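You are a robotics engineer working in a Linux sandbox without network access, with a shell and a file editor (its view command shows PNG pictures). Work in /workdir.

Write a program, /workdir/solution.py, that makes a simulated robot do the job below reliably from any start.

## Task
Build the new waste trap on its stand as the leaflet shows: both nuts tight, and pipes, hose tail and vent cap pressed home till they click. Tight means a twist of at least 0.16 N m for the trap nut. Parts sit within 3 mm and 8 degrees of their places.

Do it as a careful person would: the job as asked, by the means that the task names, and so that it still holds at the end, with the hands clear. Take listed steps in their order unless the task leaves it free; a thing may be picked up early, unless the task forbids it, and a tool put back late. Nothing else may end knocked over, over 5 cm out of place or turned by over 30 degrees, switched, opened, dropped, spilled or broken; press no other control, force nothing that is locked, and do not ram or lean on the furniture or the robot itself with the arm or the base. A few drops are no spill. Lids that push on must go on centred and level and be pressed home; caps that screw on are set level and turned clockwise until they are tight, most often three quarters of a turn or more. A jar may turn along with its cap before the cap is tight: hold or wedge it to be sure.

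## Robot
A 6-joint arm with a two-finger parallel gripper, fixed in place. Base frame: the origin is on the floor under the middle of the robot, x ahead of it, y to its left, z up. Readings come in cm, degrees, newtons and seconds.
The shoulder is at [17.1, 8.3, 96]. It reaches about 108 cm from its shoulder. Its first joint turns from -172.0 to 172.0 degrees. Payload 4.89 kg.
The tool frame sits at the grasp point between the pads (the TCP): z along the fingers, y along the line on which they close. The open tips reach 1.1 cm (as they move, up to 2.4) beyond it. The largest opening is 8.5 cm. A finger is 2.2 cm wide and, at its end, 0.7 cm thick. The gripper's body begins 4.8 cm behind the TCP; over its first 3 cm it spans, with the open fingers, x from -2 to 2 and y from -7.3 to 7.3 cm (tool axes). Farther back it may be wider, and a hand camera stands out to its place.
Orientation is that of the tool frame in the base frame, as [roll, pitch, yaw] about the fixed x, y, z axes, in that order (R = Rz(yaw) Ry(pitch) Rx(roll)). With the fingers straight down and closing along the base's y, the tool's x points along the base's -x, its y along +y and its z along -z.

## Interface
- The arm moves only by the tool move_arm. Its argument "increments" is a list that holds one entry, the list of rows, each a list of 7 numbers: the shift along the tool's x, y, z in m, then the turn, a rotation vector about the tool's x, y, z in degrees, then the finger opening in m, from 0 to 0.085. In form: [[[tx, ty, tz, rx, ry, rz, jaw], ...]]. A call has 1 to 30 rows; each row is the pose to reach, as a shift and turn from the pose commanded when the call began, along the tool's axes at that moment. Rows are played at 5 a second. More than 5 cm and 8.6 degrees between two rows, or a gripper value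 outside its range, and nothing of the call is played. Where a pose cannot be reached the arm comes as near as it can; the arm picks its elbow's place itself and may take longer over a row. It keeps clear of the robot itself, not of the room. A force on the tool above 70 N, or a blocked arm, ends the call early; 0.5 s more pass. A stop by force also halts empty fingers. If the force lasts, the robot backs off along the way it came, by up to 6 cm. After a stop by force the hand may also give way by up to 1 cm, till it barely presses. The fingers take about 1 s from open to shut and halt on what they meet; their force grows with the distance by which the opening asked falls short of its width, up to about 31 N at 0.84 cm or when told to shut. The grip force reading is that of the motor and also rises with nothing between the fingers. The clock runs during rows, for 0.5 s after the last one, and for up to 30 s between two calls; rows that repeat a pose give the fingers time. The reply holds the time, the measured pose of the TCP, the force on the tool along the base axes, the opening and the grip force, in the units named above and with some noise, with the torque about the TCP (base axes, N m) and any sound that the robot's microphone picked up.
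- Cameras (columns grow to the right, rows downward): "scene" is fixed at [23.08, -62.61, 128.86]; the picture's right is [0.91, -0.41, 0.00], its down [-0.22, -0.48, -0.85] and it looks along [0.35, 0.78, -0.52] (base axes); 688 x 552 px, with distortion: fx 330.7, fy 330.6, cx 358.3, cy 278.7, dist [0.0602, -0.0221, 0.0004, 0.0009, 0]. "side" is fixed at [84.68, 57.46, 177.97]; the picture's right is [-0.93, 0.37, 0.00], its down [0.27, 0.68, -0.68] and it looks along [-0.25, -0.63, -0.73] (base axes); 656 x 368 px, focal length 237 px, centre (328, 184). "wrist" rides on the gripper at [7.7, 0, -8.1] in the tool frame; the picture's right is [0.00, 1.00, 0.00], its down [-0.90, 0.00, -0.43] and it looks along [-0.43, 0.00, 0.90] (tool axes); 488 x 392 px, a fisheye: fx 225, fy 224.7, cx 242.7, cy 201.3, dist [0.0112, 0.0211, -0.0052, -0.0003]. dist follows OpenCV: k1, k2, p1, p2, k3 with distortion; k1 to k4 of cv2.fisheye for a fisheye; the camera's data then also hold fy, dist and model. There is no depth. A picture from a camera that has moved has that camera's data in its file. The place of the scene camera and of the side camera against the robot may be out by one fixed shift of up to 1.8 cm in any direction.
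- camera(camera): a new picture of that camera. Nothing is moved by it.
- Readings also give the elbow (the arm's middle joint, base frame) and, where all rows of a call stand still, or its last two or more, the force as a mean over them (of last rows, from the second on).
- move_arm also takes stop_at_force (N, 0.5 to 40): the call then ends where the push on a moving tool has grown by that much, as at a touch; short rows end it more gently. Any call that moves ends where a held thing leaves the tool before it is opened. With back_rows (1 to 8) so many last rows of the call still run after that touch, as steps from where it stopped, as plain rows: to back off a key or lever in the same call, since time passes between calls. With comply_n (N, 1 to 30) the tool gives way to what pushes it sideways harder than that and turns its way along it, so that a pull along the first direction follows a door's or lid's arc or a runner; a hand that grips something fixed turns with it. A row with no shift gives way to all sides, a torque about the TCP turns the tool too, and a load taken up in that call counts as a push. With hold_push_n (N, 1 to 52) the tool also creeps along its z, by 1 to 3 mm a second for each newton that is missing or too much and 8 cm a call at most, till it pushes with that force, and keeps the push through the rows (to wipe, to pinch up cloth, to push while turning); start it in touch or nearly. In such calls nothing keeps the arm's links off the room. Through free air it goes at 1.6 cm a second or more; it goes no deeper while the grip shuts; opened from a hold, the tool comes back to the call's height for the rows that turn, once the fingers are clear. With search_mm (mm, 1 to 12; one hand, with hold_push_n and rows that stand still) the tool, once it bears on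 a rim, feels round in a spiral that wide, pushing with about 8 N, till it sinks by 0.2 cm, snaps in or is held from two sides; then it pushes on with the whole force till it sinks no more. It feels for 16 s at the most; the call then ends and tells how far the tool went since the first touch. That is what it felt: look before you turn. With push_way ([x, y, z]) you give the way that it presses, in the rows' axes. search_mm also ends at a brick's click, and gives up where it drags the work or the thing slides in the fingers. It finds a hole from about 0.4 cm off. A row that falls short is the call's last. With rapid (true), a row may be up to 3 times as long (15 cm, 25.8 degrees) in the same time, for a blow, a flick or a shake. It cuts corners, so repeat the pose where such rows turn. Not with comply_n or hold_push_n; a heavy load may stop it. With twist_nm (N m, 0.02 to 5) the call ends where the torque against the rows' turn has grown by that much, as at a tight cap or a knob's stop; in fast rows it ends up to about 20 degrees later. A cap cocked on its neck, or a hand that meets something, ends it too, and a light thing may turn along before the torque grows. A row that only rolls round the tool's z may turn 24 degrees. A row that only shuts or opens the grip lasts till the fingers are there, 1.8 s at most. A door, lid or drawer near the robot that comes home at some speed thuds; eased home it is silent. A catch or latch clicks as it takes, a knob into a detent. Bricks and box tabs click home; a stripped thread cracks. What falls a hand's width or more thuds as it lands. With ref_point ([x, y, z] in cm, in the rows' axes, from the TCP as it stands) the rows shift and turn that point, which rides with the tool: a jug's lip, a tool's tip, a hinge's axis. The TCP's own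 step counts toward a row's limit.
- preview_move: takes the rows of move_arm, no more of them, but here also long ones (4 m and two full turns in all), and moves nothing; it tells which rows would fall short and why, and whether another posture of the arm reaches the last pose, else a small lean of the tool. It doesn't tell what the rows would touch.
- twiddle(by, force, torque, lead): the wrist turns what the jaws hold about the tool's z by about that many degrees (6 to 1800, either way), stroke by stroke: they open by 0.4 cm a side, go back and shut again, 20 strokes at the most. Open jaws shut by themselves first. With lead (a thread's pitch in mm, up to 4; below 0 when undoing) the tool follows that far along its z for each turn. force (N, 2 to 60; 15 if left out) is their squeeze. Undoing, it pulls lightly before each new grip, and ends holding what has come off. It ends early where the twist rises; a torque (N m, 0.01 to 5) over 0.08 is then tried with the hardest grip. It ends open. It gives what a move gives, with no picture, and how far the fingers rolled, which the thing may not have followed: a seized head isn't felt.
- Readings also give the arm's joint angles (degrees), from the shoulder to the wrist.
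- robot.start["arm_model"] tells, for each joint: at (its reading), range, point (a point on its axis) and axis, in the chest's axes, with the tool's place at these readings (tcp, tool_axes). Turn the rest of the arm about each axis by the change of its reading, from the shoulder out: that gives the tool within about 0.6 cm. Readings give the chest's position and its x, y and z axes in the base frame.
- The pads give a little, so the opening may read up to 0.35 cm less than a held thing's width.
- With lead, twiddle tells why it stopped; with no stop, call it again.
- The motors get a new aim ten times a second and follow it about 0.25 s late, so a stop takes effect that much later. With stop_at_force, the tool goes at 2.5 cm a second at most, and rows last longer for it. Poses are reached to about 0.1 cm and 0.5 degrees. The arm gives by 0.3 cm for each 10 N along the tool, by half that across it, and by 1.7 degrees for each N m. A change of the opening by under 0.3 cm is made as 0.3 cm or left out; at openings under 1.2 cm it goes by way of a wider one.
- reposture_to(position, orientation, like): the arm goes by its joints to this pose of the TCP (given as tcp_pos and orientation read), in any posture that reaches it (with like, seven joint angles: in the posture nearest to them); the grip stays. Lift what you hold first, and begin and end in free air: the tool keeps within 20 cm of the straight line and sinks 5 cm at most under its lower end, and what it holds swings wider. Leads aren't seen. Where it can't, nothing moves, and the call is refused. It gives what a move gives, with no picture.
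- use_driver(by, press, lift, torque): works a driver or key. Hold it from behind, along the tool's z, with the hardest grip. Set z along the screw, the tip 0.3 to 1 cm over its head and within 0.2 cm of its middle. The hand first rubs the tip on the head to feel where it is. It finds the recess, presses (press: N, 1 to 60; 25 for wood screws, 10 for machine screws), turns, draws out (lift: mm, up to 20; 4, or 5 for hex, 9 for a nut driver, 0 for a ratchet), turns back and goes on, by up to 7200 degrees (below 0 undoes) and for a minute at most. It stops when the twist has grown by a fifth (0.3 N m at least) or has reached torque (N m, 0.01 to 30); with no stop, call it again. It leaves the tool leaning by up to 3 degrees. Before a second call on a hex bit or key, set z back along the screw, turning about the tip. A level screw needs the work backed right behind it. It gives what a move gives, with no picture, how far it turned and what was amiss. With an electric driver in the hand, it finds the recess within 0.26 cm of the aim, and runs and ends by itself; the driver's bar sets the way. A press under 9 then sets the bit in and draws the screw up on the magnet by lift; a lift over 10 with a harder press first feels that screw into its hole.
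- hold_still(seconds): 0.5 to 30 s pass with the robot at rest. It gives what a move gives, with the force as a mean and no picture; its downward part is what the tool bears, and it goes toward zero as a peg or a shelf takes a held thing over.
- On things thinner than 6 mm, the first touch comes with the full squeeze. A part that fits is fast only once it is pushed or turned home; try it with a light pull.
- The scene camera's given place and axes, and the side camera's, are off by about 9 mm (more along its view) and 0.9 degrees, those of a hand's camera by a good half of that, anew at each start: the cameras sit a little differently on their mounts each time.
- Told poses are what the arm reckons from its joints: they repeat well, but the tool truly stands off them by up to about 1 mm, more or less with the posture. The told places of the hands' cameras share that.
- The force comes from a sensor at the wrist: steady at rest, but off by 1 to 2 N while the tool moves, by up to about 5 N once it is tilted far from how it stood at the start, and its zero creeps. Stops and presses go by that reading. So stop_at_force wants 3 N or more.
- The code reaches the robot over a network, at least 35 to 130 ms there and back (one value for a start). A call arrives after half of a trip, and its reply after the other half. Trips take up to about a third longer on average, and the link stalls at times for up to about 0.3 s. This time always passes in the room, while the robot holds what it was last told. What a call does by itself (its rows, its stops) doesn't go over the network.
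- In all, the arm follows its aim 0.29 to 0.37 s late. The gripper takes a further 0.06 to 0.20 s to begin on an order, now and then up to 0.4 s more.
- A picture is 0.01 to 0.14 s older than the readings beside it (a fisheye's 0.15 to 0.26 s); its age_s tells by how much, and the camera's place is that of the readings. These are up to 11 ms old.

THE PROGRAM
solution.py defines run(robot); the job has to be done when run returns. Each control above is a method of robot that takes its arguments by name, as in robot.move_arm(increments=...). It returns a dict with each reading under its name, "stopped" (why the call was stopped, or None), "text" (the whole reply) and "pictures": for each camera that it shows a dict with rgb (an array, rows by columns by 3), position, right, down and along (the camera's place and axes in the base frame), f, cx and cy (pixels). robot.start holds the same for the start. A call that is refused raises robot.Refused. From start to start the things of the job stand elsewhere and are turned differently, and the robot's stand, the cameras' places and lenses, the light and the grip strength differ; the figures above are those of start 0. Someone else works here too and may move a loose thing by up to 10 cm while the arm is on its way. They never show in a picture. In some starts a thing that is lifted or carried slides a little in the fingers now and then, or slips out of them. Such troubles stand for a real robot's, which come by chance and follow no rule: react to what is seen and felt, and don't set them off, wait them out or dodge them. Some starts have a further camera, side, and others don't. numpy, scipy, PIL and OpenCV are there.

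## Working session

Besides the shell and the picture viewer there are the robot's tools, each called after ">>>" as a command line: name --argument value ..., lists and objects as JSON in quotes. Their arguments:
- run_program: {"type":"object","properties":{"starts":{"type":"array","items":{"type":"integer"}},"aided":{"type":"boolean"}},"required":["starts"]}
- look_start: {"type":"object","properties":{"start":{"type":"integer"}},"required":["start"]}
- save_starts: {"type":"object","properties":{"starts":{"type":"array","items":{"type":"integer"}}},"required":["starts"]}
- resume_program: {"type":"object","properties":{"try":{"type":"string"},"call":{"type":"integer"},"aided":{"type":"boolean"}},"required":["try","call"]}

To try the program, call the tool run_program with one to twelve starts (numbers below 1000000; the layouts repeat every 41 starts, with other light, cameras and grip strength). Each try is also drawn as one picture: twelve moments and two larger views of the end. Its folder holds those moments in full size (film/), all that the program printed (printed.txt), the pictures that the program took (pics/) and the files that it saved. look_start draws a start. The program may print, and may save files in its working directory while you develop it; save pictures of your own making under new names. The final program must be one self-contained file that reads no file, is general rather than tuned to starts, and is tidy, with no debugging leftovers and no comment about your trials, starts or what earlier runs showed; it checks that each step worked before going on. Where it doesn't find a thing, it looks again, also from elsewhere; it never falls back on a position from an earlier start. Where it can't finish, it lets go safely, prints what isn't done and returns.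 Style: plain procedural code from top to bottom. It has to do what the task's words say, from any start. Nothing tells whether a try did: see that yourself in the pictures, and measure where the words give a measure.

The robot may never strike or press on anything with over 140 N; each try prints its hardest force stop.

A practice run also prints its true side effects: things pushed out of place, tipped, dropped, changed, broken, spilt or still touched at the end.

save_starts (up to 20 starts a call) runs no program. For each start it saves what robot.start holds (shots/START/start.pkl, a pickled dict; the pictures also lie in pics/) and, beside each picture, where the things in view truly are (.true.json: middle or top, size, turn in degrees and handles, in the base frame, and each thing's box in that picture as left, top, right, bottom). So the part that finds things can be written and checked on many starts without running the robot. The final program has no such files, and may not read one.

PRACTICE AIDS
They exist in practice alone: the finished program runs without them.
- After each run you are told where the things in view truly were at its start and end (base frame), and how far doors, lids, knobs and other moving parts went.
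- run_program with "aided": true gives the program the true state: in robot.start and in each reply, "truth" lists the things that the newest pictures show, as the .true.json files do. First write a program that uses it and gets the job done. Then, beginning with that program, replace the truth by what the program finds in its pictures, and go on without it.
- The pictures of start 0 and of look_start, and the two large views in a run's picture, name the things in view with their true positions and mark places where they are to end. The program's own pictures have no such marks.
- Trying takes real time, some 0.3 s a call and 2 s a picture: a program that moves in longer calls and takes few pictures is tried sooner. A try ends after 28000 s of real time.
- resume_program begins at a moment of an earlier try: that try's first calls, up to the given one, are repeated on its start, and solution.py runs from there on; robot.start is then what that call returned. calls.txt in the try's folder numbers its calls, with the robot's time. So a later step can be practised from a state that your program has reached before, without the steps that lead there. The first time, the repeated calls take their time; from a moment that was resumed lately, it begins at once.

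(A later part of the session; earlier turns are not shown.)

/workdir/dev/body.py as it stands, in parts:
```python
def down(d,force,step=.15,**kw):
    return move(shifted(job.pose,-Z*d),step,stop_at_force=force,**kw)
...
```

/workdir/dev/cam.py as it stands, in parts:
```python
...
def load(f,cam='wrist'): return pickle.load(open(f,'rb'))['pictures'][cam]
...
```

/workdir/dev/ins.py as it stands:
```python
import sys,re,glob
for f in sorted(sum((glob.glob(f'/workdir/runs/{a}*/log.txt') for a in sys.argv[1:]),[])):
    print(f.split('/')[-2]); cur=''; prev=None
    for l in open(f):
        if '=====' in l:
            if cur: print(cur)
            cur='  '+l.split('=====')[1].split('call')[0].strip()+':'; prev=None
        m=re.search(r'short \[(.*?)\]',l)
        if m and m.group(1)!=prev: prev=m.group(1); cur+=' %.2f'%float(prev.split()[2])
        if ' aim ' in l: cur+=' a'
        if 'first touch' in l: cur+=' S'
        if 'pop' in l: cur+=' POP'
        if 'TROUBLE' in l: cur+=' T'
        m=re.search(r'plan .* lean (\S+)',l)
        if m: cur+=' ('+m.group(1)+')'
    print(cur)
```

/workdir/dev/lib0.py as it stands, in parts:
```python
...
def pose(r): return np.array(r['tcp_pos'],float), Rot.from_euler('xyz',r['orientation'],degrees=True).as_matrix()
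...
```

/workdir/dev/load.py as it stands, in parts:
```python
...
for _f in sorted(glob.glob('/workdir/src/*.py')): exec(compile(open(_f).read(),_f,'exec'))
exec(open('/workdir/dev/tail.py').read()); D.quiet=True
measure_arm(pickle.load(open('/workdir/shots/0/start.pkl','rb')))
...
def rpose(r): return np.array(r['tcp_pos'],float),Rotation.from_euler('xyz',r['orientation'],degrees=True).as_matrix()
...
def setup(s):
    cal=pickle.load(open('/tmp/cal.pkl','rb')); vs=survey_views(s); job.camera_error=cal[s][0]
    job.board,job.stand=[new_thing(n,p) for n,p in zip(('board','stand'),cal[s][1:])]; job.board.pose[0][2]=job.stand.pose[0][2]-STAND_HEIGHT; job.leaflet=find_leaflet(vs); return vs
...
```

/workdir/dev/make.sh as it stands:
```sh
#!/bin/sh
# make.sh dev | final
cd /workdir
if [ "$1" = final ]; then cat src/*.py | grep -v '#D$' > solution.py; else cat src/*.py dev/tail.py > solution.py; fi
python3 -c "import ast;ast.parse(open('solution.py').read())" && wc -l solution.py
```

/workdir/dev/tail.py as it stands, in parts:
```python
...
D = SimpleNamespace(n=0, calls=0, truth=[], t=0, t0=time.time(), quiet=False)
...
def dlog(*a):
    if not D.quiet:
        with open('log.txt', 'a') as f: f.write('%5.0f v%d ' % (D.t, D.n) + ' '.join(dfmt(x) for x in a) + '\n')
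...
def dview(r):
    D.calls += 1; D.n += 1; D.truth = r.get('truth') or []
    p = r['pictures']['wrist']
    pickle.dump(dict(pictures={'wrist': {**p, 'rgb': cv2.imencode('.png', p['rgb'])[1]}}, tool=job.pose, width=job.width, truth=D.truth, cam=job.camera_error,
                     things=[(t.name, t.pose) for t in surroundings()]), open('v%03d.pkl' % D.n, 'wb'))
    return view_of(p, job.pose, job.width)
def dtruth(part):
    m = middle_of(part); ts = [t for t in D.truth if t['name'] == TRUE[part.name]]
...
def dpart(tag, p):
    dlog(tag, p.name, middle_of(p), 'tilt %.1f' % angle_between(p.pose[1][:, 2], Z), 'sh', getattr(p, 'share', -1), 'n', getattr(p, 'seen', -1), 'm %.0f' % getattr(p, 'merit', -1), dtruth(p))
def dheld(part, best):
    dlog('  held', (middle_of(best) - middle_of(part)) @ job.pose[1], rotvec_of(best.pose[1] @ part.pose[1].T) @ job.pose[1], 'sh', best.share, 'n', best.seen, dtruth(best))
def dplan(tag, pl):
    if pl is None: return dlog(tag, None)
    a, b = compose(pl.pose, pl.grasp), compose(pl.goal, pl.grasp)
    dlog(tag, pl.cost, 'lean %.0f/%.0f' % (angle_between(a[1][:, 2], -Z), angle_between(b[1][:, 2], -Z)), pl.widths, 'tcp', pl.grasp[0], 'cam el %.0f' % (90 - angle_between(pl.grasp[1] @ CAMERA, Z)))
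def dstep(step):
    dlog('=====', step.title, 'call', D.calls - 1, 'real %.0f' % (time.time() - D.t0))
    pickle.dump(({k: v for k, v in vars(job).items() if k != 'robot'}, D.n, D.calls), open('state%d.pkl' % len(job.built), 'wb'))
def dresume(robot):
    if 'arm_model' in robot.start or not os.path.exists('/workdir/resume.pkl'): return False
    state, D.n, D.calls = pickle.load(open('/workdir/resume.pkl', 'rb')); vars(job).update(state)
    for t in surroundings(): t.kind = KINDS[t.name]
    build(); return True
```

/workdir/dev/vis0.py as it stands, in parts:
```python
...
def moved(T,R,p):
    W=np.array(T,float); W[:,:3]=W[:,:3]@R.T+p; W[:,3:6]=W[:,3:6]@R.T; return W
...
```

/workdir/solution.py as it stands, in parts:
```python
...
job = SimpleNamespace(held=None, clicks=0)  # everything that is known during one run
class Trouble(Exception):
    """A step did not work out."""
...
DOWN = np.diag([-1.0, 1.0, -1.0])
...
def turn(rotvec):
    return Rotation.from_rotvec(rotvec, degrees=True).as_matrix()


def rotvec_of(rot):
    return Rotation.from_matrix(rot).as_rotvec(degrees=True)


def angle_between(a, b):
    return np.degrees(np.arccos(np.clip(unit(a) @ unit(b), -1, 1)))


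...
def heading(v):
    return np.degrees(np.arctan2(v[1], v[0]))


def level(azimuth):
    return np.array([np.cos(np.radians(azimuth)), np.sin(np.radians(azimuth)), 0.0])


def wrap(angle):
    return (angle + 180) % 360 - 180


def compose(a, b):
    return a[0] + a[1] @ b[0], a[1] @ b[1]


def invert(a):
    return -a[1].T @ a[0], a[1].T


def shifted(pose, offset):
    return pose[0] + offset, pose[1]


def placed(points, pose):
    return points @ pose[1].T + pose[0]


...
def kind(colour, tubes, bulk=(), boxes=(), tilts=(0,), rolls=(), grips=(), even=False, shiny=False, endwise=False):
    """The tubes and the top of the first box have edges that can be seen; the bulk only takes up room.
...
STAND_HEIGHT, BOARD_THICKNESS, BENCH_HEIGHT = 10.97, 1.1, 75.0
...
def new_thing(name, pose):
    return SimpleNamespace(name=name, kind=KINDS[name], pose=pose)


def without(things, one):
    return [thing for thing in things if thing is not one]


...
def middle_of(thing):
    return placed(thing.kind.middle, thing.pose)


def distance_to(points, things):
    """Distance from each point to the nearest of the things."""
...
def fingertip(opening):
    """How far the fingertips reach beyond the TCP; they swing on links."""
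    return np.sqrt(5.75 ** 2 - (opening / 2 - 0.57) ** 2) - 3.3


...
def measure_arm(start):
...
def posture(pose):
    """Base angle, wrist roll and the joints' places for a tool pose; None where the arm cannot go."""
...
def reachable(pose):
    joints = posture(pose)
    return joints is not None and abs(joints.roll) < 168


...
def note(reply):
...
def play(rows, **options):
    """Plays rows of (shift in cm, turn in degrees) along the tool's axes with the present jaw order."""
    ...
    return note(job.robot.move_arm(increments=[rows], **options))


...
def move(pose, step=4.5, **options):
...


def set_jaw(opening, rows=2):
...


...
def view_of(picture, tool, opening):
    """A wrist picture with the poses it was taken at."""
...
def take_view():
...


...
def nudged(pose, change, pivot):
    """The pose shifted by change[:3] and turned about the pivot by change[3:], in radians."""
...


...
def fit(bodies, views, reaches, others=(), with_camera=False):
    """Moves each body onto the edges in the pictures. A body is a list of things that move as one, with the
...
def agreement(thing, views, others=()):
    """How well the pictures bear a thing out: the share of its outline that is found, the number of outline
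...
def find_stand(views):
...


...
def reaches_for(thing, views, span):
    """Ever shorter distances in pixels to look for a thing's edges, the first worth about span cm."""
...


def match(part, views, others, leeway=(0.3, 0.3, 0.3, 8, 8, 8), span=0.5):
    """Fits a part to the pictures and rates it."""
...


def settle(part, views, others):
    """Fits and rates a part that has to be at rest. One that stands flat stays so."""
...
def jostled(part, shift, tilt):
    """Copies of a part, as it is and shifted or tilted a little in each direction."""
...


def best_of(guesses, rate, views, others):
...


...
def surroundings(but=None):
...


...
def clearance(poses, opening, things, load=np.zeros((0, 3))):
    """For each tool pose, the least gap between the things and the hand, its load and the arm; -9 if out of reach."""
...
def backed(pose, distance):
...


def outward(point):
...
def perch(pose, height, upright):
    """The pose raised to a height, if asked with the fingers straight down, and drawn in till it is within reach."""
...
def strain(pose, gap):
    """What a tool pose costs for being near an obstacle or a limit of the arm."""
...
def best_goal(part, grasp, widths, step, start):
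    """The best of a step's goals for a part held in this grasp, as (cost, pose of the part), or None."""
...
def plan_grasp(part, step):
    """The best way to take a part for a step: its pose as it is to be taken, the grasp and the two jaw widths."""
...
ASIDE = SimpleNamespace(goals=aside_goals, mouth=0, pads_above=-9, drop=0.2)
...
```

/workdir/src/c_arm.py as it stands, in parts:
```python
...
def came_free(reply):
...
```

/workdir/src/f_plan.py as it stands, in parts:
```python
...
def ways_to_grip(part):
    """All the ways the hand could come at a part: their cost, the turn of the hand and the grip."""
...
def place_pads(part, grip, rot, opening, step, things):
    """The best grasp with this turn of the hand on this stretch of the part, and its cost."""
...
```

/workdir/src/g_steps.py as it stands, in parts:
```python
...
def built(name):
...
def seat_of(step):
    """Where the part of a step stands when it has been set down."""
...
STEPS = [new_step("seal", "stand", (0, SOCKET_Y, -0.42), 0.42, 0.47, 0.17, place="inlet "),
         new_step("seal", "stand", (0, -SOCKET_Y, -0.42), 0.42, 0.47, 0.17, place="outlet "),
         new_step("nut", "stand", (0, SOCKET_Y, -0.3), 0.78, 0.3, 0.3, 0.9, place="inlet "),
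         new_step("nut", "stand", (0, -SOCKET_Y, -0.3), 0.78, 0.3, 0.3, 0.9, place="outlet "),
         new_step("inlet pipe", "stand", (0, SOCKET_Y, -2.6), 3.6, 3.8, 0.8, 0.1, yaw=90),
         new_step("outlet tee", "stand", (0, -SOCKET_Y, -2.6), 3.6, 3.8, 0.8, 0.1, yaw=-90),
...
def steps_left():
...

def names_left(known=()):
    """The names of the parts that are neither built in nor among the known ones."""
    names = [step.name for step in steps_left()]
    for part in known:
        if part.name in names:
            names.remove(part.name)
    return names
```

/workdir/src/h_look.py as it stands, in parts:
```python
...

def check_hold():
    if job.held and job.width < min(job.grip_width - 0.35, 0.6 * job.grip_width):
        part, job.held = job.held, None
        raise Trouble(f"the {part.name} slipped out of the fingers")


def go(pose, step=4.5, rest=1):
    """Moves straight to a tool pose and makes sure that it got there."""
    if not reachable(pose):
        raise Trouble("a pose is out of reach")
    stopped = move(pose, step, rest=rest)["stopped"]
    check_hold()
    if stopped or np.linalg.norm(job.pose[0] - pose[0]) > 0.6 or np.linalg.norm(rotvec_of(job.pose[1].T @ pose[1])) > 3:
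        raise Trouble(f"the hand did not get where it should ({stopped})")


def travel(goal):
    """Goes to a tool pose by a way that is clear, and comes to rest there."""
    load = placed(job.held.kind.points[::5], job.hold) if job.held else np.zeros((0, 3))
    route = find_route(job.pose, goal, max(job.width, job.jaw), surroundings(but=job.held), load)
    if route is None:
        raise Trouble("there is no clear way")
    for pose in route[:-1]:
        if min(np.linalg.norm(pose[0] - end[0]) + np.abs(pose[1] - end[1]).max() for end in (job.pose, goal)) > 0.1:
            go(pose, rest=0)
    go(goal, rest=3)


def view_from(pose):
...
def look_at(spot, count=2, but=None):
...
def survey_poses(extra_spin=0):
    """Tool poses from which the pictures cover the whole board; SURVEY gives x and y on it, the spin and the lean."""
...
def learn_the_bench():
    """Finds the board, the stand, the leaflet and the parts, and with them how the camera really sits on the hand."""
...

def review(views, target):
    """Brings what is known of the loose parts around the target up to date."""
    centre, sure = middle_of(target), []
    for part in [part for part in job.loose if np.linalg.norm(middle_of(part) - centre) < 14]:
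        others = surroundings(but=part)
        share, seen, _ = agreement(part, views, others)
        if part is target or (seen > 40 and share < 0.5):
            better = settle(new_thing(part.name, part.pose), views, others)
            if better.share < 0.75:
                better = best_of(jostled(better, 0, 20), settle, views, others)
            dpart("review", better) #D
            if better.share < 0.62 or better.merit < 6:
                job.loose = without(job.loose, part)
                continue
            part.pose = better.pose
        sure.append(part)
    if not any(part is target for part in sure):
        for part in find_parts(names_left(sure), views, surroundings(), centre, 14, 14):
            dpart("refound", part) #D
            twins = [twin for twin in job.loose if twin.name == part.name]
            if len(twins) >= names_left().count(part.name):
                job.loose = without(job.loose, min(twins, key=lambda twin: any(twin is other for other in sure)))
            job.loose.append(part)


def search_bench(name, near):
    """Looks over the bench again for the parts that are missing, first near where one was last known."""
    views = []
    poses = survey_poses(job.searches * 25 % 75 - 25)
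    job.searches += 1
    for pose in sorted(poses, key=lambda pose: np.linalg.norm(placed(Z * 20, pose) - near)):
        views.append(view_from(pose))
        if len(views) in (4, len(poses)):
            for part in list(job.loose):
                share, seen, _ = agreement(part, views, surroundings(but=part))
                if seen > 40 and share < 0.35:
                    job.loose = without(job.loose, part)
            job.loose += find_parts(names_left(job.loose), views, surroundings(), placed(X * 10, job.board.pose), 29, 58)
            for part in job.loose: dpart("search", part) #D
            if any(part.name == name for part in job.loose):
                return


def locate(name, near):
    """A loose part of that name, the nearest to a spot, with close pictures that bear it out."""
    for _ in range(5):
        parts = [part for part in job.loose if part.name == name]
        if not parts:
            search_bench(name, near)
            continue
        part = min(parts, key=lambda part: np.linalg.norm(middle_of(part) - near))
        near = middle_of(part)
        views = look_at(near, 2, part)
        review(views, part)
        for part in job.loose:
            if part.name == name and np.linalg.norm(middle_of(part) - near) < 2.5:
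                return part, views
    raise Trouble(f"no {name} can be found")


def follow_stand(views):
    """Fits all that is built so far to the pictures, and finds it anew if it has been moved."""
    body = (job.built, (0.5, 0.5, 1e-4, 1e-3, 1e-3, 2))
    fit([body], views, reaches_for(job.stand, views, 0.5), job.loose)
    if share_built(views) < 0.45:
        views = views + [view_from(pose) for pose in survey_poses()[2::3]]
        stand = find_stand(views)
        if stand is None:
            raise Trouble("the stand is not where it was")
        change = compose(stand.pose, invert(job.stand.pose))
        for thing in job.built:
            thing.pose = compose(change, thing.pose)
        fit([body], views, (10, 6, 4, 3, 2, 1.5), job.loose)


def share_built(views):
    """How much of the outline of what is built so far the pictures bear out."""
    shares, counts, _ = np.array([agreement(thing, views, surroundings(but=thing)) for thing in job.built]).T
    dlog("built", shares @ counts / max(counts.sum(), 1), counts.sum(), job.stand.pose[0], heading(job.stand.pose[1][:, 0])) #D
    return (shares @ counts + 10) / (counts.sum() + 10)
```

```bash
cd /workdir; python3 - <<'E'
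def sub(p,pairs):
    s=open(p).read()
    for a,b in pairs:
        assert s.count(a)>=1,(p,a,s.count(a))
        s=s.replace(a,b)
    open(p,'w').write(s)
sub('src/g_steps.py',[('-0.3), 0.78, 0.3, 0.3, 0.9,','-0.22), 0.7, 0.3, 0.25, 0.95,')])
s=open('src/h_look.py').read()
a=s.index('def check_hold():'); b=s.index('def travel(goal):')
s=s[:a]+'''def go(pose, step=4.5, rest=1):
    """Moves straight to a tool pose and makes sure that it got there."""
    if not reachable(pose):
        raise Trouble("a pose is out of reach")
    for _ in range(3):
        reply = move(pose, step, rest=rest)
        if reply["stopped"] and not came_free(reply):
            raise Trouble("the hand met something on its way")
        if np.linalg.norm(job.pose[0] - pose[0]) < 0.5 and np.linalg.norm(rotvec_of(job.pose[1].T @ pose[1])) < 3:
            return
    raise Trouble("the hand did not get where it should")


'''+s[b:]
a=s.index('def names_left('); b=s.index('def review(')
s=s[:a]+s[b:]
a=s.index('def locate(')
s=s[:a]+'''def locate(name, near):
    """A loose part of that name, the nearest to a spot, with close pictures that bear it out."""
    for attempt in range(6):
        parts = [part for part in job.loose if part.name == name]
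        if not parts or (attempt < 2 and name in names_left(job.loose)):
            search_bench(name, near)
            continue
        part = min(parts, key=lambda part: np.linalg.norm(middle_of(part) - near))
        near = middle_of(part)
        views = look_at(near, 2, part)
        review(views, part)
        for part in job.loose:
            if part.name == name and np.linalg.norm(middle_of(part) - near) < 2.5:
                return part, views
    raise Trouble(f"no {name} can be found")


def share_built(views):
    """How much of the outline of what is built so far the pictures bear out."""
    shares, counts, _ = np.array([agreement(thing, views, surroundings(but=thing)) for thing in job.built]).T
    dlog("built", shares @ counts / max(counts.sum(), 1), counts.sum(), job.stand.pose[0], heading(job.stand.pose[1][:, 0])) #D
    return (shares @ counts + 15) / (counts.sum() + 15)


def follow_stand(views):
    """Fits all that is built so far to the pictures, and finds it anew if it has been moved."""
    body = (job.built, (0.5, 0.5, 1e-4, 1e-3, 1e-3, 2))
    fit([body], views, reaches_for(job.stand, views, 0.5), job.loose)
    if share_built(views) < 0.45:
        views = views + [view_from(pose) for pose in survey_poses()[2::3]]
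        stand = find_stand(views)
        if stand is None:
            raise Trouble("the stand is not where it was")
        change = compose(stand.pose, invert(job.stand.pose))
        for thing in job.built:
            thing.pose = compose(change, thing.pose)
        fit([body], views, (10, 6, 4, 3, 2, 1.5), job.loose)


def check_built():
    """Looks at what is built so far; a part that lies open on top and is no longer there counts as loose again."""
    views = look_at(job.stand.pose[0] + Z * 4 * (len(job.built) > 5), 3)
    follow_stand(views)
    for index, part in reversed(list(enumerate(job.built))):
        on_top = all(np.linalg.norm((later.pose[0] - part.pose[0])[:2]) > 1 for later in job.built[index + 1:])
        if on_top and part.step and not part.step.sinks:
            found = match(new_thing(part.name, part.pose), views, surroundings(but=part), (0.1, 0.1, 0.1, 2, 2, 2), 0.2)
            dpart("check", found) #D
            if found.seen > 25 and found.share < 0.4:
                job.built, job.loose, part.step = without(job.built, part), job.loose + [part], None
'''
s=s.replace('''            if any(part.name == name for part in job.loose):
                return''','''            if name not in names_left(job.loose):
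                return''')
open('src/h_look.py','w').write(s)
E
cat > src/i_handle.py <<'E'


# ---------------------------------------------------------------- taking and setting down

def lower(depth, force=4):
    """Goes straight down until something bears against the hand."""
    move(shifted(job.pose, -Z * depth), 0.12, stop_at_force=force)


def push_down(force, rows, **options):
    return play([[0] * 6] * rows, hold_push_n=float(np.clip(force, 1, 52)), push_way=(-job.pose[1][2]).tolist(), **options)


def close_in(tool, opening):
    """Moves the open fingers round a part, feeling their way."""
    job.jaw = opening
    go(backed(tool, 3.5))
    move(tool, 0.4, stop_at_force=6)
    if np.linalg.norm(job.pose[0] - tool[0]) > 0.25:
        job.misses.append(tool)
        raise Trouble("the fingers met something on their way in")


def grip(name, width):
    set_jaw(0, 3)
    dlog("grip", name, width, job.width) #D
    if not width - min(0.5, 0.5 * width) < job.width < width + 0.45:
        job.misses.append(job.pose)
        raise Trouble(f"the fingers did not close on the {name} as they should")


def release(opening):
    job.held = None
    set_jaw(opening, 3)
    go(backed(job.pose, 5), 1.5)


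def take(part, plan, views):
    part.pose, job.jaw, job.handled = plan.pose, plan.widths[1], part
    travel(backed(compose(part.pose, plan.grasp), 6))
    views = views + [take_view()]
    share, seen, _ = agreement(part, views[-1:], surroundings(but=part))
    dlog("before grasp", share, seen) #D
    if seen > 20 and share < 0.42:
        raise Trouble(f"the {part.name} has been moved")
    settle(part, views, surroundings(but=part))
    dpart("final", part) #D
    close_in(compose(part.pose, plan.grasp), plan.widths[1])
    grip(part.name, plan.widths[0])
    job.held, job.hold, job.grip_width, job.widths = part, compose(invert(job.pose), part.pose), job.width, plan.widths
    go(shifted(job.pose, Z * 4), 1, rest=3)
    measure_held(take_view())


def measure_held(view):
    """Finds how the held part lies in the fingers."""
    part, others = job.held, surroundings(but=job.held)
    best = match(new_thing(part.name, part.pose), [view], others, (0.1, 0.1, 0.1, 3, 3, 3), 0.4)
    if best.share < 0.62:
        pads = placed(Z * (fingertip(job.width) - 0.8), job.pose)
        slips = [nudged(part.pose, [*(job.pose[1] @ shift), *(job.pose[1][:, 1] * np.radians(tilt))], pads)
                 for tilt in range(-75, 76, 15) for shift in 0.6 * np.array([0 * X, X, -X, Z, -Z])]
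        other = best_of([new_thing(part.name, pose) for pose in slips], match, [view], others)
        best = other if other.merit > best.merit + 3 + 0.12 * best.seen and other.share > best.share + 0.15 else best
    dheld(part, best) #D
    part.pose, job.hold = best.pose, compose(invert(job.pose), best.pose)
    if best.share < 0.35 and best.seen > 20:
        raise Trouble(f"it is unclear how the {part.name} lies in the fingers")


def tool_for(goal, lift):
    """The tool pose that holds the part at a height over its goal."""
    return compose(shifted(goal, Z * lift), invert(job.hold))


def set_aside():
    """Puts the held part down on a free spot of the board."""
    goal = best_goal(job.held, invert(job.hold), job.widths, ASIDE, job.pose)
    if goal is None:
        raise Trouble(f"there is no room to put the {job.held.name} down")
    dlog("aside", goal[0], goal[1][0], angle_between(goal[1][1][:, 2], Z)) #D
    travel(tool_for(goal[1], 4))
    lower(4.6)
    release(job.widths[1])


def move_away(name, near):
    """Takes a part from where it is awkward and puts it down on a free spot. Tells whether that could be done."""
    part, views = locate(name, near)
    plan = plan_grasp(part, ASIDE)
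    dplan("plan aside", plan) #D
    if plan:
        take(part, plan, views)
        set_aside()
    return plan is not None


def fetch(step):
    """Takes a part for a step. One that lies awkwardly, or a part in its way, is first put down elsewhere."""
    for _ in range(6):
        near = middle_of(job.handled) if job.handled and job.handled.name == step.name else seat_of(step)[0]
        part, views = locate(step.name, near)
        plan = plan_grasp(part, step)
        dplan("plan", plan) #D
        if plan:
            return take(part, plan, views)
        if not move_away(part.name, middle_of(part)):
            rival = min(without(job.loose, part), key=lambda other: distance_to(middle_of(part)[None], [other])[0], default=part)
            if np.linalg.norm(middle_of(rival) - middle_of(part)) < 14:
                move_away(rival.name, middle_of(rival))
    raise Trouble(f"the {step.name} cannot be taken in a way that suits its place")


def aim(step, rot):
    """The pose that the held part has to reach, from a picture that shows both it and its seat."""
    view = take_view()
    measure_held(view)
    if share_built([view]) < 0.35:
        raise Trouble("the stand has been moved")
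    base = built(step.base)
    group = [base] + [part for part in job.built[1:] if part.step.base == step.base and not part.kind.rolls]
    copies = [new_thing(thing.name, thing.pose) for thing in group]
    fit([(copies, (0.05, 0.05, 1e-4, 1e-3, 1e-3, 1e-3))], [view], (3, 2, 1.5), without(surroundings(), *group))
    dlog("  aim", copies[0].pose[0] - base.pose[0], job.held.pose[0] - seat_of(step)[0]) #D
    return seat_of(step)[0] + np.clip(0.7 * (copies[0].pose[0] - base.pose[0]), -0.12, 0.12), rot


def height_over(goal):
    return job.held.pose[0][2] - goal[0][2]


def sink(goal, idle):
    """Lowers the held part and pushes it gently for as long as it goes down."""
    lower(height_over(goal) + (0 if job.held.kind.rolls else 0.3))
    dlog("  short", job.held.pose[0] - goal[0], job.force) #D
    before = np.inf
    while 0.15 < height_over(goal) < before - 0.12:
        before = height_over(goal)
        push_down(idle + 7, 5)
        dlog("  short", job.held.pose[0] - goal[0], job.force) #D


def feel_in(step, goal, radius):
    """Sets the held part down on its seat and, while it meets a rim, lifts it and tries a little to each side."""
    offsets = [0 * X] + [radius * level(azimuth) for azimuth in (0, 180, 60, 240, 120, 300)]
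    ring = (built("gasket").pose[0] - seat_of(step)[0]) * [1, 1, 0] if step.name == "bowl" else 0 * X
    height, tried = step.mouth + 0.4, 0
    while tried < len(offsets):
        dlog("  peck", offsets[tried] + ring * (height > step.mouth - 0.1)) #D
        go(tool_for(shifted(goal, offsets[tried] + ring * (height > step.mouth - 0.1)), height), 1, rest=2)
        sink(goal, job.force[2])
        if height_over(goal) < step.drop:
            return
        tried, height = (0 if height_over(goal) < height - 0.75 else tried + 1), height_over(goal) + 0.3
        go(shifted(job.pose, Z * 0.45), 0.25)


def insert(step):
    """Sets the held part down in its seat."""
    choice = best_goal(job.held, invert(job.hold), job.widths, step, job.pose)
    if choice is None:
        raise Trouble(f"the {step.name} lies in the fingers in a way that does not suit its place")
    travel(tool_for(choice[1], step.mouth + 4))
    goal = aim(step, choice[1][1])
    for radius in (0.1, 0.2, None):
        go(tool_for(goal, step.mouth + 0.8), 1, rest=3)
        goal = aim(step, goal[1])
        if radius:
            feel_in(step, goal, radius)
        else:
            go(tool_for(goal, step.mouth + 0.4), 1, rest=2)
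            idle = job.force[2]
            sink(goal, idle)
            push_down(idle + 8, 3, search_mm=3)
        if height_over(goal) < step.drop:
            measure_held(take_view())
        if height_over(goal) < step.drop + 0.08:
            return release(job.widths[1])
    raise Trouble(f"the {step.name} does not go into its place")
E
cat > src/j_job.py <<'E'


# ---------------------------------------------------------------- turning, pressing and checking

def from_above(part, height, opening, sweep=0.0):
    """A tool pose with the fingertips at a height on the part's axis, free to turn by sweep about the vertical."""
    tips, options = placed(Z * height, part.pose), []
    for lean in (0, 6, 12) if sweep == 0 else (0,):
        for spin in range(0, 360, 10):
            rots = [turn(np.cross(outward(tips), Z) * lean) @ turn(Z * (spin + by)) @ DOWN for by in np.linspace(0, sweep, 5)]
            poses = [(tips - rot[:, 2] * fingertip(opening), rot) for rot in rots]
            gap = clearance(poses + [backed(poses[0], 5), backed(poses[-1], 5)], opening, surroundings(but=part)).min()
            if gap > 0 and abs(posture(poses[-1]).roll - posture(poses[0]).roll + sweep) < 90:
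                beside = abs(rots[0][:, 1] @ part.pose[1][:, 0]) * bool(part.kind.rolls)
                options.append((strain(poses[0], gap) + lean / 6 + beside + np.abs(rots[0] - job.pose[1]).max() / 8, poses[0]))
    if not options:
        raise Trouble(f"the {part.name} cannot be reached from above")
    return min(options, key=lambda option: option[0])[1]


def inspect(part, step, depths=(0,)):
    """Looks at a part that has been let go. Tells whether it sits in its seat, sunk by one of the depths."""
    views = look_at(placed(part.kind.middle * [1, 1, 1.6], part.pose), 2 + bool(part.kind.rolls), part)
    follow_stand(views)
    others, seat = surroundings(but=part), seat_of(step)[0]
    best = best_of([new_thing(part.name, (seat - Z * depth, part.pose[1])) for depth in depths],
                   functools.partial(match, leeway=(0.2, 0.2, 0.2, 3, 3, 6), span=0.4), views, others)
    if best.share < 0.6:
        other = best_of(jostled(best, 0.6, 15), match, views, others)
        best = other if other.merit > 1.2 * best.merit + 4 else best
    part.pose, tilt = best.pose, angle_between(best.pose[1][:, 2], Z)
    off = placed(Z * part.kind.middle[2], part.pose) - seat - Z * part.kind.middle[2]
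    dpart("inspect", best); dlog("  off", off, tilt) #D
    return best.share > 0.42 and np.linalg.norm(off[:2]) < 0.25 and -max(depths) - 0.33 < off[2] < 0.3 - min(depths) and tilt < 6.5


def roll_by(angle, **options):
    """Turns the hand about its own axis, clockwise as it looks; returns the reply and how far it turned."""
    before, step = posture(job.pose).roll, 10 if options else 22
    reply = play([[0, 0, 0, 0, 0, by] for by in np.linspace(0, angle, int(np.ceil(abs(angle) / step)) + 1)[1:]], **options)
    return reply, posture(job.pose).roll - before


def screw_down(nut, step):
    """Turns a nut clockwise, stroke by stroke, until it is tight."""
    width, stroke, nut.pose = nut.kind.grips[0][2], 300, (nut.pose[0], np.eye(3))
    tool, job.jaw = from_above(nut, 0.7, width + 1, -stroke), width + 1
    travel(backed(tool, 5))
    close_in(tool, width + 1)
    travel_left, sunk = step.sinks - (seat_of(step)[0][2] - nut.pose[0][2]), 0
    for count in range(7):
        grip("nut", width)
        reply, turned = roll_by(stroke, hold_push_n=4 if count < 4 else 8, twist_nm=0.24)
        twist, sunk = abs(play([[0] * 6] * 2)["wrist_torque"][2]), tool[0][2] - job.pose[0][2]
        tight = reply["stopped"] and twist > 0.19
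        if tight and sunk < travel_left - 0.45:
            tight, turned = False, turned + roll_by(-max(turned, 1))[1]
        twist -= abs(set_jaw(width + 1)["wrist_torque"][2])
        dlog("stroke", turned, twist, job.pose[0] - tool[0]) #D
        if tight and twist > 0.19:
            return go(backed(job.pose, 5), 1.5)
        if turned > 5:
            roll_by(-turned)
        go(shifted(tool, -Z * np.clip(sunk, 0, travel_left)))
    raise Trouble("a nut does not get tight")


def yaw_error(pipe, step):
    return wrap(heading(seat_of(step)[1][:, 0]) - heading(pipe.pose[1][:, 0]))


def turn_pipe(pipe, step, within):
    """Turns a pipe in its socket until its branch points the right way."""
    _, top, width, _ = pipe.kind.grips[0]
    for _ in range(3):
        error = yaw_error(pipe, step)
        dlog("yaw error", error) #D
        if abs(error) < within:
            return
        tool, job.jaw = from_above(pipe, top - 1.3, width + 1.2, error), width + 1.2
        travel(backed(tool, 5))
        close_in(tool, width + 1.2)
        grip(pipe.name, width)
        before = job.pose
        move((before[0], turn(Z * error) @ before[1]), twist_nm=0.8, rest=2)
        pipe.pose = pipe.pose[0], job.pose[1] @ before[1].T @ pipe.pose[1]
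        release(width + 1.2)
        inspect(pipe, step)
    if abs(yaw_error(pipe, step)) > 2.5:
        raise Trouble(f"the {pipe.name} does not turn the right way")


# Where the fingertips press on a part: the jaw's opening and the height on the part.
PRESS_ON = {"inlet pipe": (3.5, 8.6), "outlet tee": (3.3, 9.1), "hose tail": (0, 5.0), "vent cap": (0, 3.1),
            "gasket": (3.5, 0.8), "bowl": (5.8, 4.6)}
CLICKING = ("inlet pipe", "outlet tee", "hose tail", "vent cap")


def press(part, clicks):
    """Presses a part down with the fingertips, harder and harder, until so many joints have clicked."""
    opening, height = PRESS_ON[part.name]
    tool, job.jaw = from_above(part, height + 0.5, opening), opening
    travel(backed(tool, 4))
    go(shifted(tool, Z * 0.3), 1)
    idle = job.force[2]
    lower(1.6)
    dlog("touch", job.pose[0] - tool[0]) #D
    for force in (18, 26, 34, 42):
        if job.clicks < clicks:
            push_down(idle + force, 6)
    go(backed(tool, 4), 1)


def mend_joints():
    """After a joint was heard to come undone: sets the pipes straight and presses home again what needs it."""
    joints = [part for part in job.built if part.name in CLICKING]
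    for pipe in [part for part in joints if part.kind.rolls]:
        riders = [part for part in job.built[1:] if part.step.base == pipe.name]
        inspect(pipe, pipe.step, (pipe.step.sinks,))
        if not any(part.name in ("bowl", "vent cap") for part in riders):
            turn_pipe(pipe, pipe.step, 2)
        for part in riders:
            part.pose = shifted(seat_of(part.step), -Z * part.step.sinks) if part.name != "gasket" else part.pose
    for part in joints:
        if job.clicks < len(joints):
            stack = {"inlet pipe": ("gasket", "bowl"), "outlet tee": ("vent cap",)}.get(part.name, ())
            press([top for top in job.built if top is part or top.name in stack][-1], len(joints))
    if job.clicks < len(joints):
        raise Trouble("a joint has not clicked")
    job.popped = False


def finish(part, step):
    """Screws down or presses home a part that sits in its seat, as it needs."""
    if part.name == "nut":
        screw_down(part, step)
        if not inspect(part, step, (step.sinks,)):
            raise Trouble("a nut is not all the way down")
    if part.kind.rolls:
        turn_pipe(part, step, 1.3)
    clicks = 1 + sum(thing.name in CLICKING for thing in job.built)
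    if part.name in CLICKING and job.clicks < clicks:
        before = job.clicks
        press(part, clicks)
        if job.clicks <= before:
            raise Trouble(f"the {part.name} has not clicked")
    if part.kind.rolls:
        inspect(part, step, (step.sinks,))
        job.popped |= abs(yaw_error(part, step)) > 2
    elif part.name != "gasket":
        part.pose = shifted(seat_of(step), -Z * step.sinks)


# ---------------------------------------------------------------- the job

def fit_part(step):
    """Does one step of the leaflet, or what is left of it."""
    if job.seated is None:
        fetch(step)
        insert(step)
        job.seated = job.handled
    part = job.seated
    if not inspect(part, step, np.arange(0, step.sinks + 0.01, 0.45)):
        job.seated = None
        raise Trouble(f"the {part.name} does not sit in its place")
    finish(part, step)
    part.step, job.seated, job.handled, job.misses = step, None, None, []
    job.loose, job.built = without(job.loose, part), job.built + [part]


def back_off():
    """Gets the hand out of whatever it was doing and puts down what it holds."""
    if not job.held and job.jaw < job.width - 0.2:
        set_jaw(job.width + 0.8, 3)
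    ways = [shifted(job.pose, Z * 5), backed(job.pose, 5)]
    gaps = clearance(ways, job.width, surroundings(but=job.held))
    if gaps.max() > -9:
        move(ways[int(gaps[0] == -9 if job.held else gaps[1] > min(gaps[0], 0.5))], 1)
    if job.held:
        set_aside()


def recover(thorough):
    """After trouble: finds the part that was last handled and checks what is built.
    If thorough, a part that lies amiss on the stand is taken off first."""
    back_off()
    part = job.handled
    if part and job.seated is None and any(part is other for other in job.loose):
        review(look_at(middle_of(part), 3, part), part)
        if thorough and any(part is other for other in job.loose) and middle_of(part)[2] > job.stand.pose[0][2] - 1:
            move_away(part.name, middle_of(part))
    check_built()


def build():
    troubles, troubled = 0, False
    while steps_left() or job.popped:
        try:
            if troubled:
                recover(troubles > 1)
            troubled = False
            if job.popped and job.seated is None:
                mend_joints()
            if steps_left():
                dstep(steps_left()[0]) #D
                fit_part(steps_left()[0])
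                troubles = 0
        except (Trouble, job.robot.Refused) as trouble:
            print(f"Trying again: {trouble}.")
            dlog("TROUBLE", trouble) #D
            troubles, troubled = troubles + 1, True
            job.troubles += 1
            if troubles > 11 or job.troubles > 50:
                raise Trouble("too many tries have failed") from trouble


def withdraw():
    """Lets go of whatever is held and lifts the hand clear of the work."""
    try:
        back_off()
    except (Trouble, job.robot.Refused):
        if job.held:
            lower(30)
            release(job.widths[1])
    travel(perch(shifted(job.pose, -outward(job.pose[0]) * 12), BENCH_HEIGHT + 36, True))


def run(robot):
    vars(job).update(robot=robot, board=None, leaflet=None, built=[], loose=[], held=None, handled=None, seated=None,
                     misses=[], clicks=0, popped=False, searches=0, troubles=0, jaw=8.5,
                     camera_error=(np.zeros(3), np.eye(3)))
    if dresume(robot): return #D
    measure_arm(robot.start)
    note(robot.start)
    try:
        learn_the_bench()
        build()
        print("The trap is built.")
    except (Trouble, robot.Refused) as trouble:
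        print(f"Stopped: {trouble}. Not done: {', '.join(step.title for step in steps_left()) or 'a joint is not home'}.")
    try:
        withdraw()
    except (Trouble, robot.Refused) as trouble:
        print(f"The hand stays where it is: {trouble}.")
E
python3 - <<'E'
p='/workdir/dev/tail.py'; s=open(p).read()
s=s.replace("    return view_of(p, job.pose, job.width)\n","")
s=s.replace('''    pickle.dump(({k: v for k, v in vars(job).items() if k != 'robot'}, D.n, D.calls), open('state%d.pkl' % len(job.built), 'wb'))''','''    for t in job.built: t.step = t.step and [s.title for s in STEPS].index(t.step.title) + 1
    pickle.dump(({k: v for k, v in vars(job).items() if k != 'robot'}, D.n, D.calls), open('state%d.pkl' % (D.calls - 1), 'wb'))
    for t in job.built: t.step = t.step and STEPS[t.step - 1]''')
s=s.replace('''    build(); return True''','''    for t in job.built: t.step = t.step and STEPS[t.step - 1]
    try: build()
    except Trouble as e: print('STOP', e)
    return True''')
s=s.replace("    D.calls += 1; D.n += 1;","    if 'heard' in r['text']: dlog('    > camera', r['text'][-60:])\n    D.calls += 1; D.n += 1;")
open(p,'w').write(s)
p='/workdir/dev/load.py'; s=open(p).read()
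s+="    for t in job.built: t.step = t.step and STEPS[t.step - 1]\njob.misses=[]; job.held=None\n"
open(p,'w').write(s)
p='/workdir/dev/ins.py'; s=open(p).read()
s=s.replace("        if ' aim ' in l: cur+=' a'\n","        if ' aim ' in l: cur+=' a'\n        if ' peck ' in l: cur+=' |'\n")
open(p,'w').write(s)
E
dev/make.sh dev; python3 -m pyflakes solution.py 2>&1 | head
```

```text
1748 solution.py
python3.13: No module named pyflakes
```

```bash
cd /workdir; cat > dev/sub.py <<'E'
def sub(p,pairs):
    p='/workdir/src/'+p if '/' not in p else p
    s=open(p).read()
    for a,b in pairs:
        assert s.count(a)==1,(p,a,s.count(a))
        s=s.replace(a,b)
    open(p,'w').write(s)
E
python3 - <<'E'
exec(open('/workdir/dev/sub.py').read())
sub('j_job.py',[
('''        if not inspect(part, step, (step.sinks,)):
            raise Trouble("a nut is not all the way down")
''','''        follow_stand(look_at(middle_of(part)))
'''),
('''        screw_down(part, step)
''','''        screw_down(part, step)
        part.pose = shifted(seat_of(step), -Z * step.sinks)
'''),
('''        twist -= abs(set_jaw(width + 1)["wrist_torque"][2])
''','''        twist -= abs(set_jaw(width + 1)["wrist_torque"][2])
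        job.threaded |= sunk > 0.2
'''),
('''    if not inspect(part, step, np.arange(0, step.sinks + 0.01, 0.45)):
''','''    fast = job.threaded or job.clicks > sum(thing.name in CLICKING for thing in job.built)
    if not inspect(part, step, np.arange(0, step.sinks + 0.01, 0.45)) and not fast:
'''),
('part.step, job.seated, job.handled, job.misses = step, None, None, []','part.step, job.seated, job.handled, job.misses, job.threaded = step, None, None, [], False'),
('misses=[], clicks=0,','misses=[], threaded=False, clicks=0,'),
])
E
cat > /tmp/t4.py <<'E'
exec(open('/workdir/dev/load.py').read())
s=40
vs=setup(s); st=pickle.load(open(f'shots/{s}/start.pkl','rb')); measure_arm(st); job.pose=rpose(st)
job.loose=[new_thing(p.name,p.pose) for p in pickle.load(open(f'/tmp/det{s}.pkl','rb'))[0]]; job.built=[job.stand]
p=[q for q in job.loose if q.name=='bowl'][0]; job.loose=[p]
print(job.arm, middle_of(p), p.pose[1][:,2], job.leaflet.pose, job.board.pose[0], np.linalg.norm(middle_of(p)[:2]-job.arm.base[:2]))
for cost,rot,grip in sorted(ways_to_grip(p),key=lambda e:e[0]):
    R=p.pose[1]@rot
    if reachable((middle_of(p),R)):
        pads=place_pads(p,grip,rot,min(grip[2]+1.5,8.5),ASIDE,surroundings(p))
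        if pads:
            tool=compose(p.pose,pads[1]); print('%.1f'%cost,grip,'lean %.0f'%angle_between(R[:,2],-Z),'%.1f'%pads[0],clearance([backed(tool,b) for b in (0,2,4,6)]+[shifted(tool,Z*4)],min(grip[2]+1.5,8.5),surroundings(p)))
t=time.time(); print(plan_grasp(p,ASIDE),time.time()-t)
E
python3 /tmp/t4.py | head -50
```

```text
namespace(base=array([ 5.99,  0.  , 96.01]), side=np.float64(13.397001000000001), upper=np.float64(42.500722537451715), fore=np.float64(39.19506303634862), knuckle=np.float64(10.005970000000001), hand=np.float64(24.20553200000001)) [97.08 49.86 76.21] [0.86 0.11 0.51] (array([99.96, 18.68, 73.84]), array([[ 1.  ,  0.05,  0.  ],
       [-0.05,  1.  ,  0.  ],
       [ 0.  ,  0.  ,  1.  ]])) [77.56 15.91 74.97] 103.84372419389884
2.3 (4.45, 4.6, 8.0, 0) lean 48 0.7 [-0.68 -0.28  0.69  2.02  1.34]
2.7 (2.3, 4.4, 5.78, 0) lean 48 0.2 [-0.19  0.43  1.54  2.95  1.41]
2.8 (4.45, 4.6, 8.0, 0) lean 54 0.7 [-4.37 -4.88 -3.6  -1.57 -2.33]
3.0 (4.45, 4.6, 8.0, 0) lean 42 0.7 [-9.   -9.    2.52  4.02 -9.  ]
3.1 (0, 2.1, 3.2, 0) lean 48 1.5 [0.2  1.54 1.95 3.13 2.06]
3.2 (4.45, 4.6, 8.0, 0) lean 45 0.7 [-9.    1.26  2.66  4.06 -9.  ]
3.2 (2.3, 4.4, 5.78, 0) lean 54 1.1 [-4.68 -3.31 -1.7   0.21 -2.75]
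3.3 (4.45, 4.6, 8.0, 0) lean 62 0.7 [-0.5   0.28  1.    1.91  0.77]
3.4 (4.45, 4.6, 8.0, 0) lean 48 0.7 [-0.68 -0.28  0.69  2.02  1.34]
3.4 (2.3, 4.4, 5.78, 0) lean 42 0.9 [-0.5   0.84  2.22  3.82  3.34]
3.6 (2.3, 4.4, 5.78, 0) lean 45 0.2 [-0.56  0.82  2.29  3.99  3.42]
3.7 (2.3, 4.4, 5.78, 0) lean 62 0.2 [-1.17 -0.54  0.39  1.33  1.63]
3.8 (2.3, 4.4, 5.78, 0) lean 48 0.2 [-0.45  0.43  1.54  2.95  1.4 ]
3.9 (4.45, 4.6, 8.0, 0) lean 67 0.7 [-2.82 -2.46 -1.44 -0.1  -4.05]
3.9 (4.45, 4.6, 8.0, 0) lean 54 0.7 [-4.37 -4.88 -3.6  -1.57 -2.33]
4.0 (0, 2.1, 3.2, 0) lean 45 0.5 [-1.25  0.5   2.18  3.58  2.74]
4.1 (0, 2.1, 3.2, 0) lean 62 1.5 [-1.8  -0.87  0.06  1.15  2.2 ]
4.2 (0, 2.1, 3.2, 0) lean 48 1.5 [-0.04  1.5   1.93  3.12  2.06]
4.2 (4.45, 4.6, 8.0, 0) lean 60 0.7 [-9.   -2.09 -1.67 -0.47  0.37]
4.3 (2.3, 4.4, 5.78, 0) lean 67 1.5 [-2.97 -2.16 -0.88  0.08 -2.43]
4.3 (2.3, 4.4, 5.78, 0) lean 54 1.1 [-4.67 -3.3  -1.69  0.22 -2.76]
4.4 (4.45, 4.6, 8.0, 0) lean 62 0.7 [-2.47 -1.68 -1.01  0.33  0.39]
4.6 (2.3, 4.4, 5.78, 0) lean 60 0.2 [-3.04 -2.38 -1.07 -0.08 -0.32]
4.8 (2.3, 4.4, 5.78, 0) lean 62 0.3 [-3.06 -2.13 -1.2  -0.26 -0.34]
4.9 (4.45, 4.6, 8.0, 0) lean 67 0.7 [-2.82 -2.46 -1.44 -0.27 -4.05]
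5.0 (0, 2.1, 3.2, 0) lean 60 0.5 [-3.06 -2.55 -1.57 -0.58 -0.83]
5.2 (0, 2.1, 3.2, 0) lean 62 1.5 [-3.16 -2.51 -1.57 -0.64 -0.29]
5.3 (2.3, 4.4, 5.78, 0) lean 67 1.6 [-3.03 -2.25 -1.46 -0.68 -2.34]
namespace(cost=np.float64(7.898750387921805), pose=(array([95.11, 49.61, 75.05]), array([[ 0.51,  0.08,  0.86],
       [-0.32,  0.94,  0.11],
       [-0.8 , -0.33,  0.51]])), grasp=(array([-1.69, -1.3 ,  0.25]), array([[-0.21,  0.61,  0.77],
       [-0.16, -0.79,  0.59],
       [ 0.97,  0.  ,  0.26]])), widths=(3.2, 4.7), goal=(array([68.44, 51.92, 75.76]), array([[ 0.69,  0.53,  0.5 ],
       [-0.61,  0.79, -0.  ],
       [-0.4 , -0.3 ,  0.87]]))) 1.0309388637542725
```

```bash
cd /workdir; dev/make.sh dev
```

```text
1750 solution.py
```

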